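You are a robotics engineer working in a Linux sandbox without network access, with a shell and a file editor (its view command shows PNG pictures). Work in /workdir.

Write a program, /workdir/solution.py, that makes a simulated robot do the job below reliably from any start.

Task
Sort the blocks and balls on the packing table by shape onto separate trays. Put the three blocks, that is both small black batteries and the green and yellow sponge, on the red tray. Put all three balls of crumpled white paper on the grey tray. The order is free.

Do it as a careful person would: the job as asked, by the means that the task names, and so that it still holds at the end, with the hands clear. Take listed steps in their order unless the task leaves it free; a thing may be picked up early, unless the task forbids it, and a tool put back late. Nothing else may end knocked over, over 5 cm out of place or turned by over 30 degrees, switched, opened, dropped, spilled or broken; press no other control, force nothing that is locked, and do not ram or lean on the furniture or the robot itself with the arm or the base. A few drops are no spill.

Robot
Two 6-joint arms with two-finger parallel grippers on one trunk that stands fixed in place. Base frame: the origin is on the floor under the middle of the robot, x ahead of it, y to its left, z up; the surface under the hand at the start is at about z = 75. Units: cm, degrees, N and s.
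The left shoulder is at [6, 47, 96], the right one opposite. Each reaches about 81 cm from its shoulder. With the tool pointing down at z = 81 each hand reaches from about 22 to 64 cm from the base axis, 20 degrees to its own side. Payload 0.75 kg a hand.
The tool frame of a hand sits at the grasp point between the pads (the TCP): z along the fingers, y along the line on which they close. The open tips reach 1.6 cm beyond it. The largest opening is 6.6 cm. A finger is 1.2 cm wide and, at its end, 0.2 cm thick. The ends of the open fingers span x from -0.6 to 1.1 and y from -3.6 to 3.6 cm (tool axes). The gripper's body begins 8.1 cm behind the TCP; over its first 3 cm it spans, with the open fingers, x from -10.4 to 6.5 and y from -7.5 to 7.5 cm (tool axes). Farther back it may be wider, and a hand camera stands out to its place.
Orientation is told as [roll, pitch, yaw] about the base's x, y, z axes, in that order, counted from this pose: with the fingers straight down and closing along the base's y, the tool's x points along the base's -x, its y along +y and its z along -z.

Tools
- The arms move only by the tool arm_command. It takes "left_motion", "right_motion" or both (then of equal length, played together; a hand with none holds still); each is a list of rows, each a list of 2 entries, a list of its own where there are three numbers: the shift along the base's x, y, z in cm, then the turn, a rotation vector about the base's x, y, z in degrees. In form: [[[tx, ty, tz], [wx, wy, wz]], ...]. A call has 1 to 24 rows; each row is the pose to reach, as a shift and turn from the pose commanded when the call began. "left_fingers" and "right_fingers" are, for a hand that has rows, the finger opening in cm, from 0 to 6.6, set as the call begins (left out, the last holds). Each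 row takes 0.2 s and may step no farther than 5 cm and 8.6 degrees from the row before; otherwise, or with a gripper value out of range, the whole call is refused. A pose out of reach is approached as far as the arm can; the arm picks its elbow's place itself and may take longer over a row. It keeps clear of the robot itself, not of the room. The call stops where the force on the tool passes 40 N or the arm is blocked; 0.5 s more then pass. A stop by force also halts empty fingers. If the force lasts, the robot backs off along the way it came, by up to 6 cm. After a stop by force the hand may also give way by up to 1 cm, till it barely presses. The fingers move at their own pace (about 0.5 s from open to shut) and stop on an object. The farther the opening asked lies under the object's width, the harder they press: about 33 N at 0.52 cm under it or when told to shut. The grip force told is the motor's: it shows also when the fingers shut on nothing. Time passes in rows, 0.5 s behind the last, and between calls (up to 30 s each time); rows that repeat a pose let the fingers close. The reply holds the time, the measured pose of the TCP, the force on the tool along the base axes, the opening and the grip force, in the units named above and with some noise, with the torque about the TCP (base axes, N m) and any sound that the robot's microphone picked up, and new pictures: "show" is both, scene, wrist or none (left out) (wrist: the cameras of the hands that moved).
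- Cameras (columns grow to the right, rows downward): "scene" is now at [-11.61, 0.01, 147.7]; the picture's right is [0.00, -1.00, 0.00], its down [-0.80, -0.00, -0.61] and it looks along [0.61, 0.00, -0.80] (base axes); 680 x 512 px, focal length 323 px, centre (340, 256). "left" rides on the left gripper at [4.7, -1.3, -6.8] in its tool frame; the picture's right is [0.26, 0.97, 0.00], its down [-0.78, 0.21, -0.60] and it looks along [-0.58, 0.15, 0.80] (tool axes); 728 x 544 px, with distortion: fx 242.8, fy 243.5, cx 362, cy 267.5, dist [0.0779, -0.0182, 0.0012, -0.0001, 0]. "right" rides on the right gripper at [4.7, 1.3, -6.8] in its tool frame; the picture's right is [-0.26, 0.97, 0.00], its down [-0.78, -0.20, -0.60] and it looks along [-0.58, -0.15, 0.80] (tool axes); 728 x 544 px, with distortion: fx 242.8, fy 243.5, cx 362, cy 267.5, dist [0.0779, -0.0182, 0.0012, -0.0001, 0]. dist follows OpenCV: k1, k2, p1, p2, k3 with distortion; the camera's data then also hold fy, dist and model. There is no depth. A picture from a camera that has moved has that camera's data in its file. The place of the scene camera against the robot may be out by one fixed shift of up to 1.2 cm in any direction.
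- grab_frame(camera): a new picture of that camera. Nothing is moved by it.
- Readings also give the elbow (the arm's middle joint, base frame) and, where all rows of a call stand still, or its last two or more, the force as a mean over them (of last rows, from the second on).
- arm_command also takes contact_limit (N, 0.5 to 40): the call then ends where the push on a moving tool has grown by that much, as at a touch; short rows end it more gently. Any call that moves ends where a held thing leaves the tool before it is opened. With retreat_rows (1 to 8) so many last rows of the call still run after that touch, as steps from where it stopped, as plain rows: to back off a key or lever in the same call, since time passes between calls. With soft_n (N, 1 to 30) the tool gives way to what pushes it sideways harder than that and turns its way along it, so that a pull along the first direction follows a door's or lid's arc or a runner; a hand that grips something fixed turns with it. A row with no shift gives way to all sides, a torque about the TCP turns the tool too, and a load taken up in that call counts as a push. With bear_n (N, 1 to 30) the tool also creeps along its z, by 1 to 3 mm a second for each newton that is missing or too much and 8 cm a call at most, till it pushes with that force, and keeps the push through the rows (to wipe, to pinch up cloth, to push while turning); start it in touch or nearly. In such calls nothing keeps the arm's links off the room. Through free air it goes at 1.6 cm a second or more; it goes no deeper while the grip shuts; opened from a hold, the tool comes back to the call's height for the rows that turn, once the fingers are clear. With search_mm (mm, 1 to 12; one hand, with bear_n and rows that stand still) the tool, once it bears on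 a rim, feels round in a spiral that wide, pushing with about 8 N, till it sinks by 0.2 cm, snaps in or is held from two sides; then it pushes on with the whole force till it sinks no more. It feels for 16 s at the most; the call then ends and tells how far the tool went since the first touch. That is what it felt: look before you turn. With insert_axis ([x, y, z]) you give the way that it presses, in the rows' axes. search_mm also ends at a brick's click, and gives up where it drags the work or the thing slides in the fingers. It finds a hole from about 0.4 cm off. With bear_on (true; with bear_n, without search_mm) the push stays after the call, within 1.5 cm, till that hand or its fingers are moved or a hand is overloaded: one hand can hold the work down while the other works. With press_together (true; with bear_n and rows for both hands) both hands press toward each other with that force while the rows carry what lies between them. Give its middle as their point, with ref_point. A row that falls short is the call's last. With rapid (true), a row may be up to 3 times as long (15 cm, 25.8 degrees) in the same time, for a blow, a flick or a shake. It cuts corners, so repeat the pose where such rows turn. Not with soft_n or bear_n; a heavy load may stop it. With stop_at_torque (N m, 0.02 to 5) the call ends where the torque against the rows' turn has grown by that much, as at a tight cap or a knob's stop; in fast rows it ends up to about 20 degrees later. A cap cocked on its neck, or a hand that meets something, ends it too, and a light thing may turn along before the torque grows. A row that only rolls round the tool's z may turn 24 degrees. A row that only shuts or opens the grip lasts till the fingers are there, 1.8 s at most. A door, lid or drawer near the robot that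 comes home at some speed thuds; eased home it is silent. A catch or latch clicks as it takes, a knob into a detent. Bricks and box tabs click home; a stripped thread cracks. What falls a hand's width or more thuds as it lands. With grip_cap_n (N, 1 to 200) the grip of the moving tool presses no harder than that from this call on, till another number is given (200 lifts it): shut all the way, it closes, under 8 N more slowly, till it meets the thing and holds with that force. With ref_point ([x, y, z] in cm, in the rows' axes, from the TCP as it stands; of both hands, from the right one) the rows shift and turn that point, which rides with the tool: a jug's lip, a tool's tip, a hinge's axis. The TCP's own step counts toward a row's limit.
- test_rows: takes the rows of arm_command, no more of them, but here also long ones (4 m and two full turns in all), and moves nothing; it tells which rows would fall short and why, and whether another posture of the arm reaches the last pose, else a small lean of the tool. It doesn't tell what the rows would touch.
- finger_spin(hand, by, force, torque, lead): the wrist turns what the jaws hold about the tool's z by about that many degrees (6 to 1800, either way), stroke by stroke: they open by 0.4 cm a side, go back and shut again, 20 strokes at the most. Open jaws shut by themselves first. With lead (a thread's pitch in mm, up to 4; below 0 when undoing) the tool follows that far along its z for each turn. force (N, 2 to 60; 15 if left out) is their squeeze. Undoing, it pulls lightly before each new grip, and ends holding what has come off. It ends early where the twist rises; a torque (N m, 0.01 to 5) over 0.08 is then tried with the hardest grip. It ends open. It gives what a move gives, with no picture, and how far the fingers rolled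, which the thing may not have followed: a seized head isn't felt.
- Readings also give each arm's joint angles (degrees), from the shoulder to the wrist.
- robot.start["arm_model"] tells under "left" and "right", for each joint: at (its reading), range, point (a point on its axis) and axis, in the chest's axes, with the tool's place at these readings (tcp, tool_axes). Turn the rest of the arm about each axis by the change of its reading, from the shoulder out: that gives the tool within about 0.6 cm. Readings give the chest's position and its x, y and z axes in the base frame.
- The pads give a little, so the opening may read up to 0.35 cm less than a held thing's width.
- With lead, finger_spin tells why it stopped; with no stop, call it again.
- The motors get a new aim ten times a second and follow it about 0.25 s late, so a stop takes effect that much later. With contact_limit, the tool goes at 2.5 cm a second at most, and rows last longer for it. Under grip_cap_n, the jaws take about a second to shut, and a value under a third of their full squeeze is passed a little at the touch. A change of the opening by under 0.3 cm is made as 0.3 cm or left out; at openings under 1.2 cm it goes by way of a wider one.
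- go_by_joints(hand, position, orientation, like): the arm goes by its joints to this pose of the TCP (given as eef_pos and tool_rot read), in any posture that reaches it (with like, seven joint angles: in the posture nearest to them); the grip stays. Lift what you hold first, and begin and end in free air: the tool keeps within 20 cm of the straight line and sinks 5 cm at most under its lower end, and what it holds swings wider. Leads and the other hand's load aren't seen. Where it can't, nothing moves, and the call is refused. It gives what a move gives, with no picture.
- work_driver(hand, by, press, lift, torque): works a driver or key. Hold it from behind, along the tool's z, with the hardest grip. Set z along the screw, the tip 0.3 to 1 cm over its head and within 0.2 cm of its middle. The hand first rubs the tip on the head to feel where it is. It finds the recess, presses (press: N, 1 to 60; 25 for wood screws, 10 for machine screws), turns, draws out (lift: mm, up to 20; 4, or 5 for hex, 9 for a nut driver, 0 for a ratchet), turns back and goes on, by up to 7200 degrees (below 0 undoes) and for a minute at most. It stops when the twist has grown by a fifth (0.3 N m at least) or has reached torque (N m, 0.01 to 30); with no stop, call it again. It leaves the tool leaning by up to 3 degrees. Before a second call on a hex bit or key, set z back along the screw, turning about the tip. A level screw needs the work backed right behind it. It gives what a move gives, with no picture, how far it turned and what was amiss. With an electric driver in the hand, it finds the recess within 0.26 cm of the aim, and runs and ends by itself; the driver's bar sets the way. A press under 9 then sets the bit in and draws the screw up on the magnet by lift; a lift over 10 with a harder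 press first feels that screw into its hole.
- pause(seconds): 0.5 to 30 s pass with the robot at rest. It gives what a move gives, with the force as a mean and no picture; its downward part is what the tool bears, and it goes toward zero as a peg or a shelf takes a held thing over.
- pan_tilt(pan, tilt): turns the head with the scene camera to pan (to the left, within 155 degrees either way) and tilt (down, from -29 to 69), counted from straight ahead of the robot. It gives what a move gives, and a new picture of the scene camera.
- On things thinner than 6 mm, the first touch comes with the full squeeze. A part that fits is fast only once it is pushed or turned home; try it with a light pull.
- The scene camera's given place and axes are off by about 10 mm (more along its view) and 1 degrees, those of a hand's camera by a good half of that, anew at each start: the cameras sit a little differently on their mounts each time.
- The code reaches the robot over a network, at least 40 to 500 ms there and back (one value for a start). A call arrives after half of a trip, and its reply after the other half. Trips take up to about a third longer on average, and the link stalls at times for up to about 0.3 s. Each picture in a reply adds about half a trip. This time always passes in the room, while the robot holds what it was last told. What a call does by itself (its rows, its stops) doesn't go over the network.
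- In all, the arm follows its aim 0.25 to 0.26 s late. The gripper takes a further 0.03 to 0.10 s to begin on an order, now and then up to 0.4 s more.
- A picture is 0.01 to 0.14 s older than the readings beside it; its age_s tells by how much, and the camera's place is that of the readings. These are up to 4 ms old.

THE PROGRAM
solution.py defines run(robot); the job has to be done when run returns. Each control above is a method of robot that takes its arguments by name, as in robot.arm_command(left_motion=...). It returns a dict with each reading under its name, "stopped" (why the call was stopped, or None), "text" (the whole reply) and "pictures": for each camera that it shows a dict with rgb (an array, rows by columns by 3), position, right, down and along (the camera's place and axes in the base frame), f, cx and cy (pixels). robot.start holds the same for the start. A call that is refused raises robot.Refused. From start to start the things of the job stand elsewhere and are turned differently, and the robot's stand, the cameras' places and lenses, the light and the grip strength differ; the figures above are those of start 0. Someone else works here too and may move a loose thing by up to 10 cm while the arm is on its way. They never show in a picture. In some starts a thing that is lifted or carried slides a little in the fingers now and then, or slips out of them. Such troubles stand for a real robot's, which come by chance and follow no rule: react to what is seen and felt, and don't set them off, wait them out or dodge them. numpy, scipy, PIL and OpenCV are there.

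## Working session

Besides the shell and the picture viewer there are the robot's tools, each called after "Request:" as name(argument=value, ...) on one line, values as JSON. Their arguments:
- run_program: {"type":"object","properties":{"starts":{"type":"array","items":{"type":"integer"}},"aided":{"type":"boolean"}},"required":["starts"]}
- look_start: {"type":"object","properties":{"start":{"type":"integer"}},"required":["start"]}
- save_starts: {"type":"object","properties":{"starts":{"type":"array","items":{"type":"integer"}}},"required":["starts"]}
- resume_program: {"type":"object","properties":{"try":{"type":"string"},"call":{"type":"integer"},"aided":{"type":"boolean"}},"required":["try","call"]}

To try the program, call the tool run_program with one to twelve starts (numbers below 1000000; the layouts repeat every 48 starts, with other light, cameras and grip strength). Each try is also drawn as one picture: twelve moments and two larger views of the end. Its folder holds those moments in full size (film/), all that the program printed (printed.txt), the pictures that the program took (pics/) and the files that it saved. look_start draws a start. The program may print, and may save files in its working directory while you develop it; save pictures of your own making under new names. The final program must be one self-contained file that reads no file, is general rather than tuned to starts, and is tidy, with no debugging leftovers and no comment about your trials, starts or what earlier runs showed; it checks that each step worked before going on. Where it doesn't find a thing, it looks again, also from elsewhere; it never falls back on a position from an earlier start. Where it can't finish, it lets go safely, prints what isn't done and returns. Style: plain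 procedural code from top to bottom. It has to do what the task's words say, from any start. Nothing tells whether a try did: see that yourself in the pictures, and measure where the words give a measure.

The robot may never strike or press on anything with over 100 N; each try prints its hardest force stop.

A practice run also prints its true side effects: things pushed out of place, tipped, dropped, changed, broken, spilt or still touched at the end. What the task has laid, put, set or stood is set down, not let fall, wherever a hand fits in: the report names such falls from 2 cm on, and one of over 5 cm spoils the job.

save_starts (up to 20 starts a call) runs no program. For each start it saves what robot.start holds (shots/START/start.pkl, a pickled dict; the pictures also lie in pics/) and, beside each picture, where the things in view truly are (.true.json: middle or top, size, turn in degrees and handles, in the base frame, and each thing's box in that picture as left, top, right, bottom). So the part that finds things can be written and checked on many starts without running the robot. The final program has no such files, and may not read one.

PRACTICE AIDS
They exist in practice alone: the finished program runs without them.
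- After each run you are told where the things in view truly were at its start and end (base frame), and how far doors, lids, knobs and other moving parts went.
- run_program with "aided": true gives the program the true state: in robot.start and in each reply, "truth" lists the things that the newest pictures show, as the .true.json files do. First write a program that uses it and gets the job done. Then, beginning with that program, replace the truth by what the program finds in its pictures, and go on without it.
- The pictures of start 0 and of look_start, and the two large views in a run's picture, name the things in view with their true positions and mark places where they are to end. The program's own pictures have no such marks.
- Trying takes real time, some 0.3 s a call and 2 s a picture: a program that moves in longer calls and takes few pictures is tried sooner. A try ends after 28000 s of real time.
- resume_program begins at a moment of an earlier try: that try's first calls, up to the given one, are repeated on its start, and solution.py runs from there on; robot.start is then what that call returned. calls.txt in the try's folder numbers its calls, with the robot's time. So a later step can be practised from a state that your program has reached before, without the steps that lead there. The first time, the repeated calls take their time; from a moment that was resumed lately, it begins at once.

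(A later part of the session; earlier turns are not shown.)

View /tmp/ends.png

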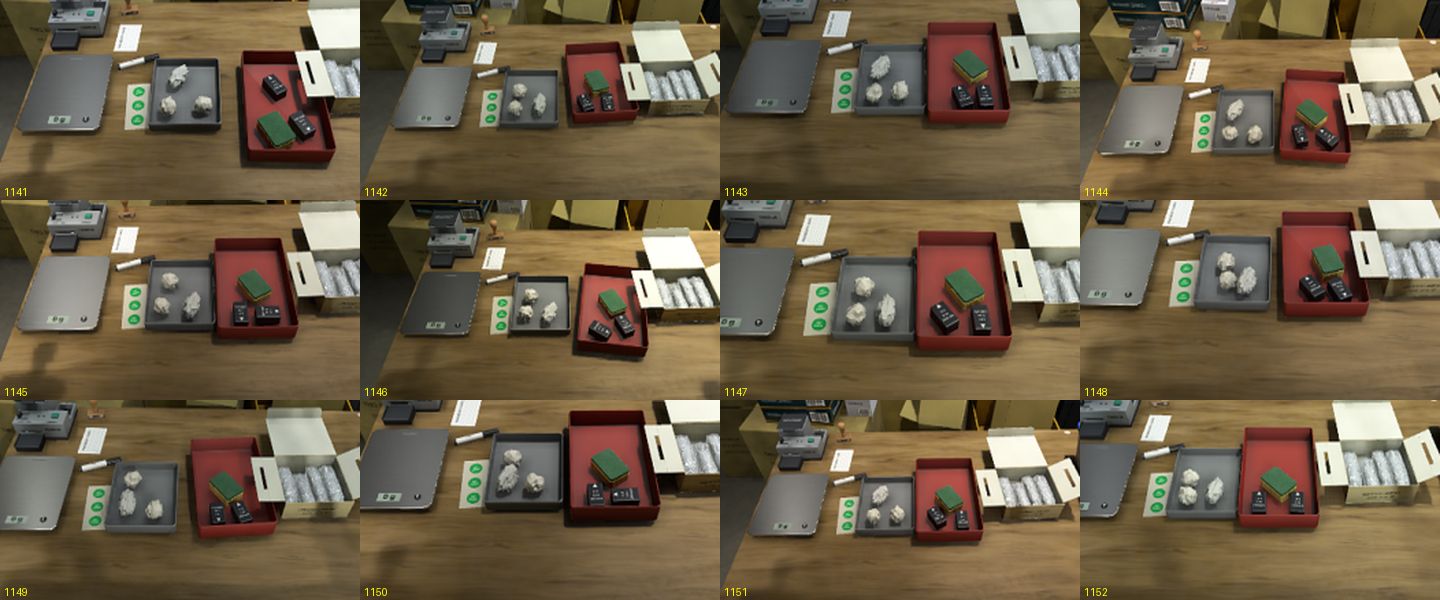

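View /tmp/a.png

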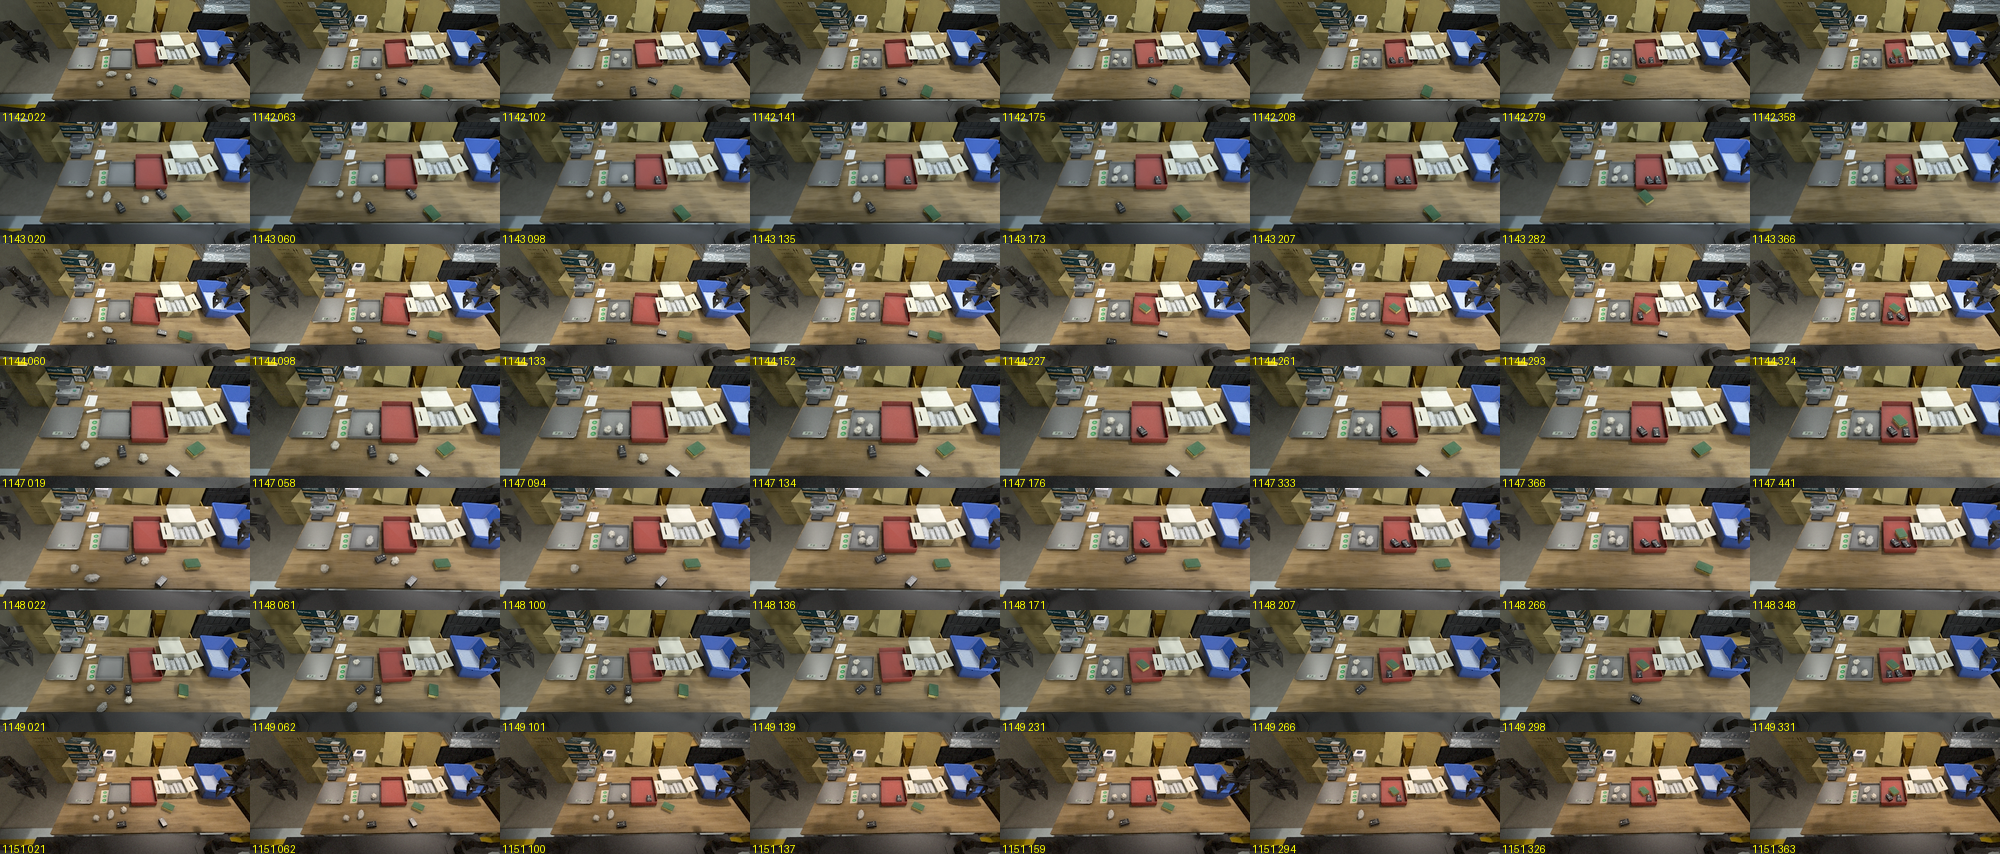

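```bash
cd /workdir && cmp solution.py old14/solution.py && echo same && python3 -m py_compile solution.py && echo compiles && wc -l solution.py && grep -nE "open\(|pickle|truth|imwrite|\.save\(|np\.load|json" solution.py; echo "grep rc $?"
```

```text
same
compiles
1302 solution.py
grep rc 1
```

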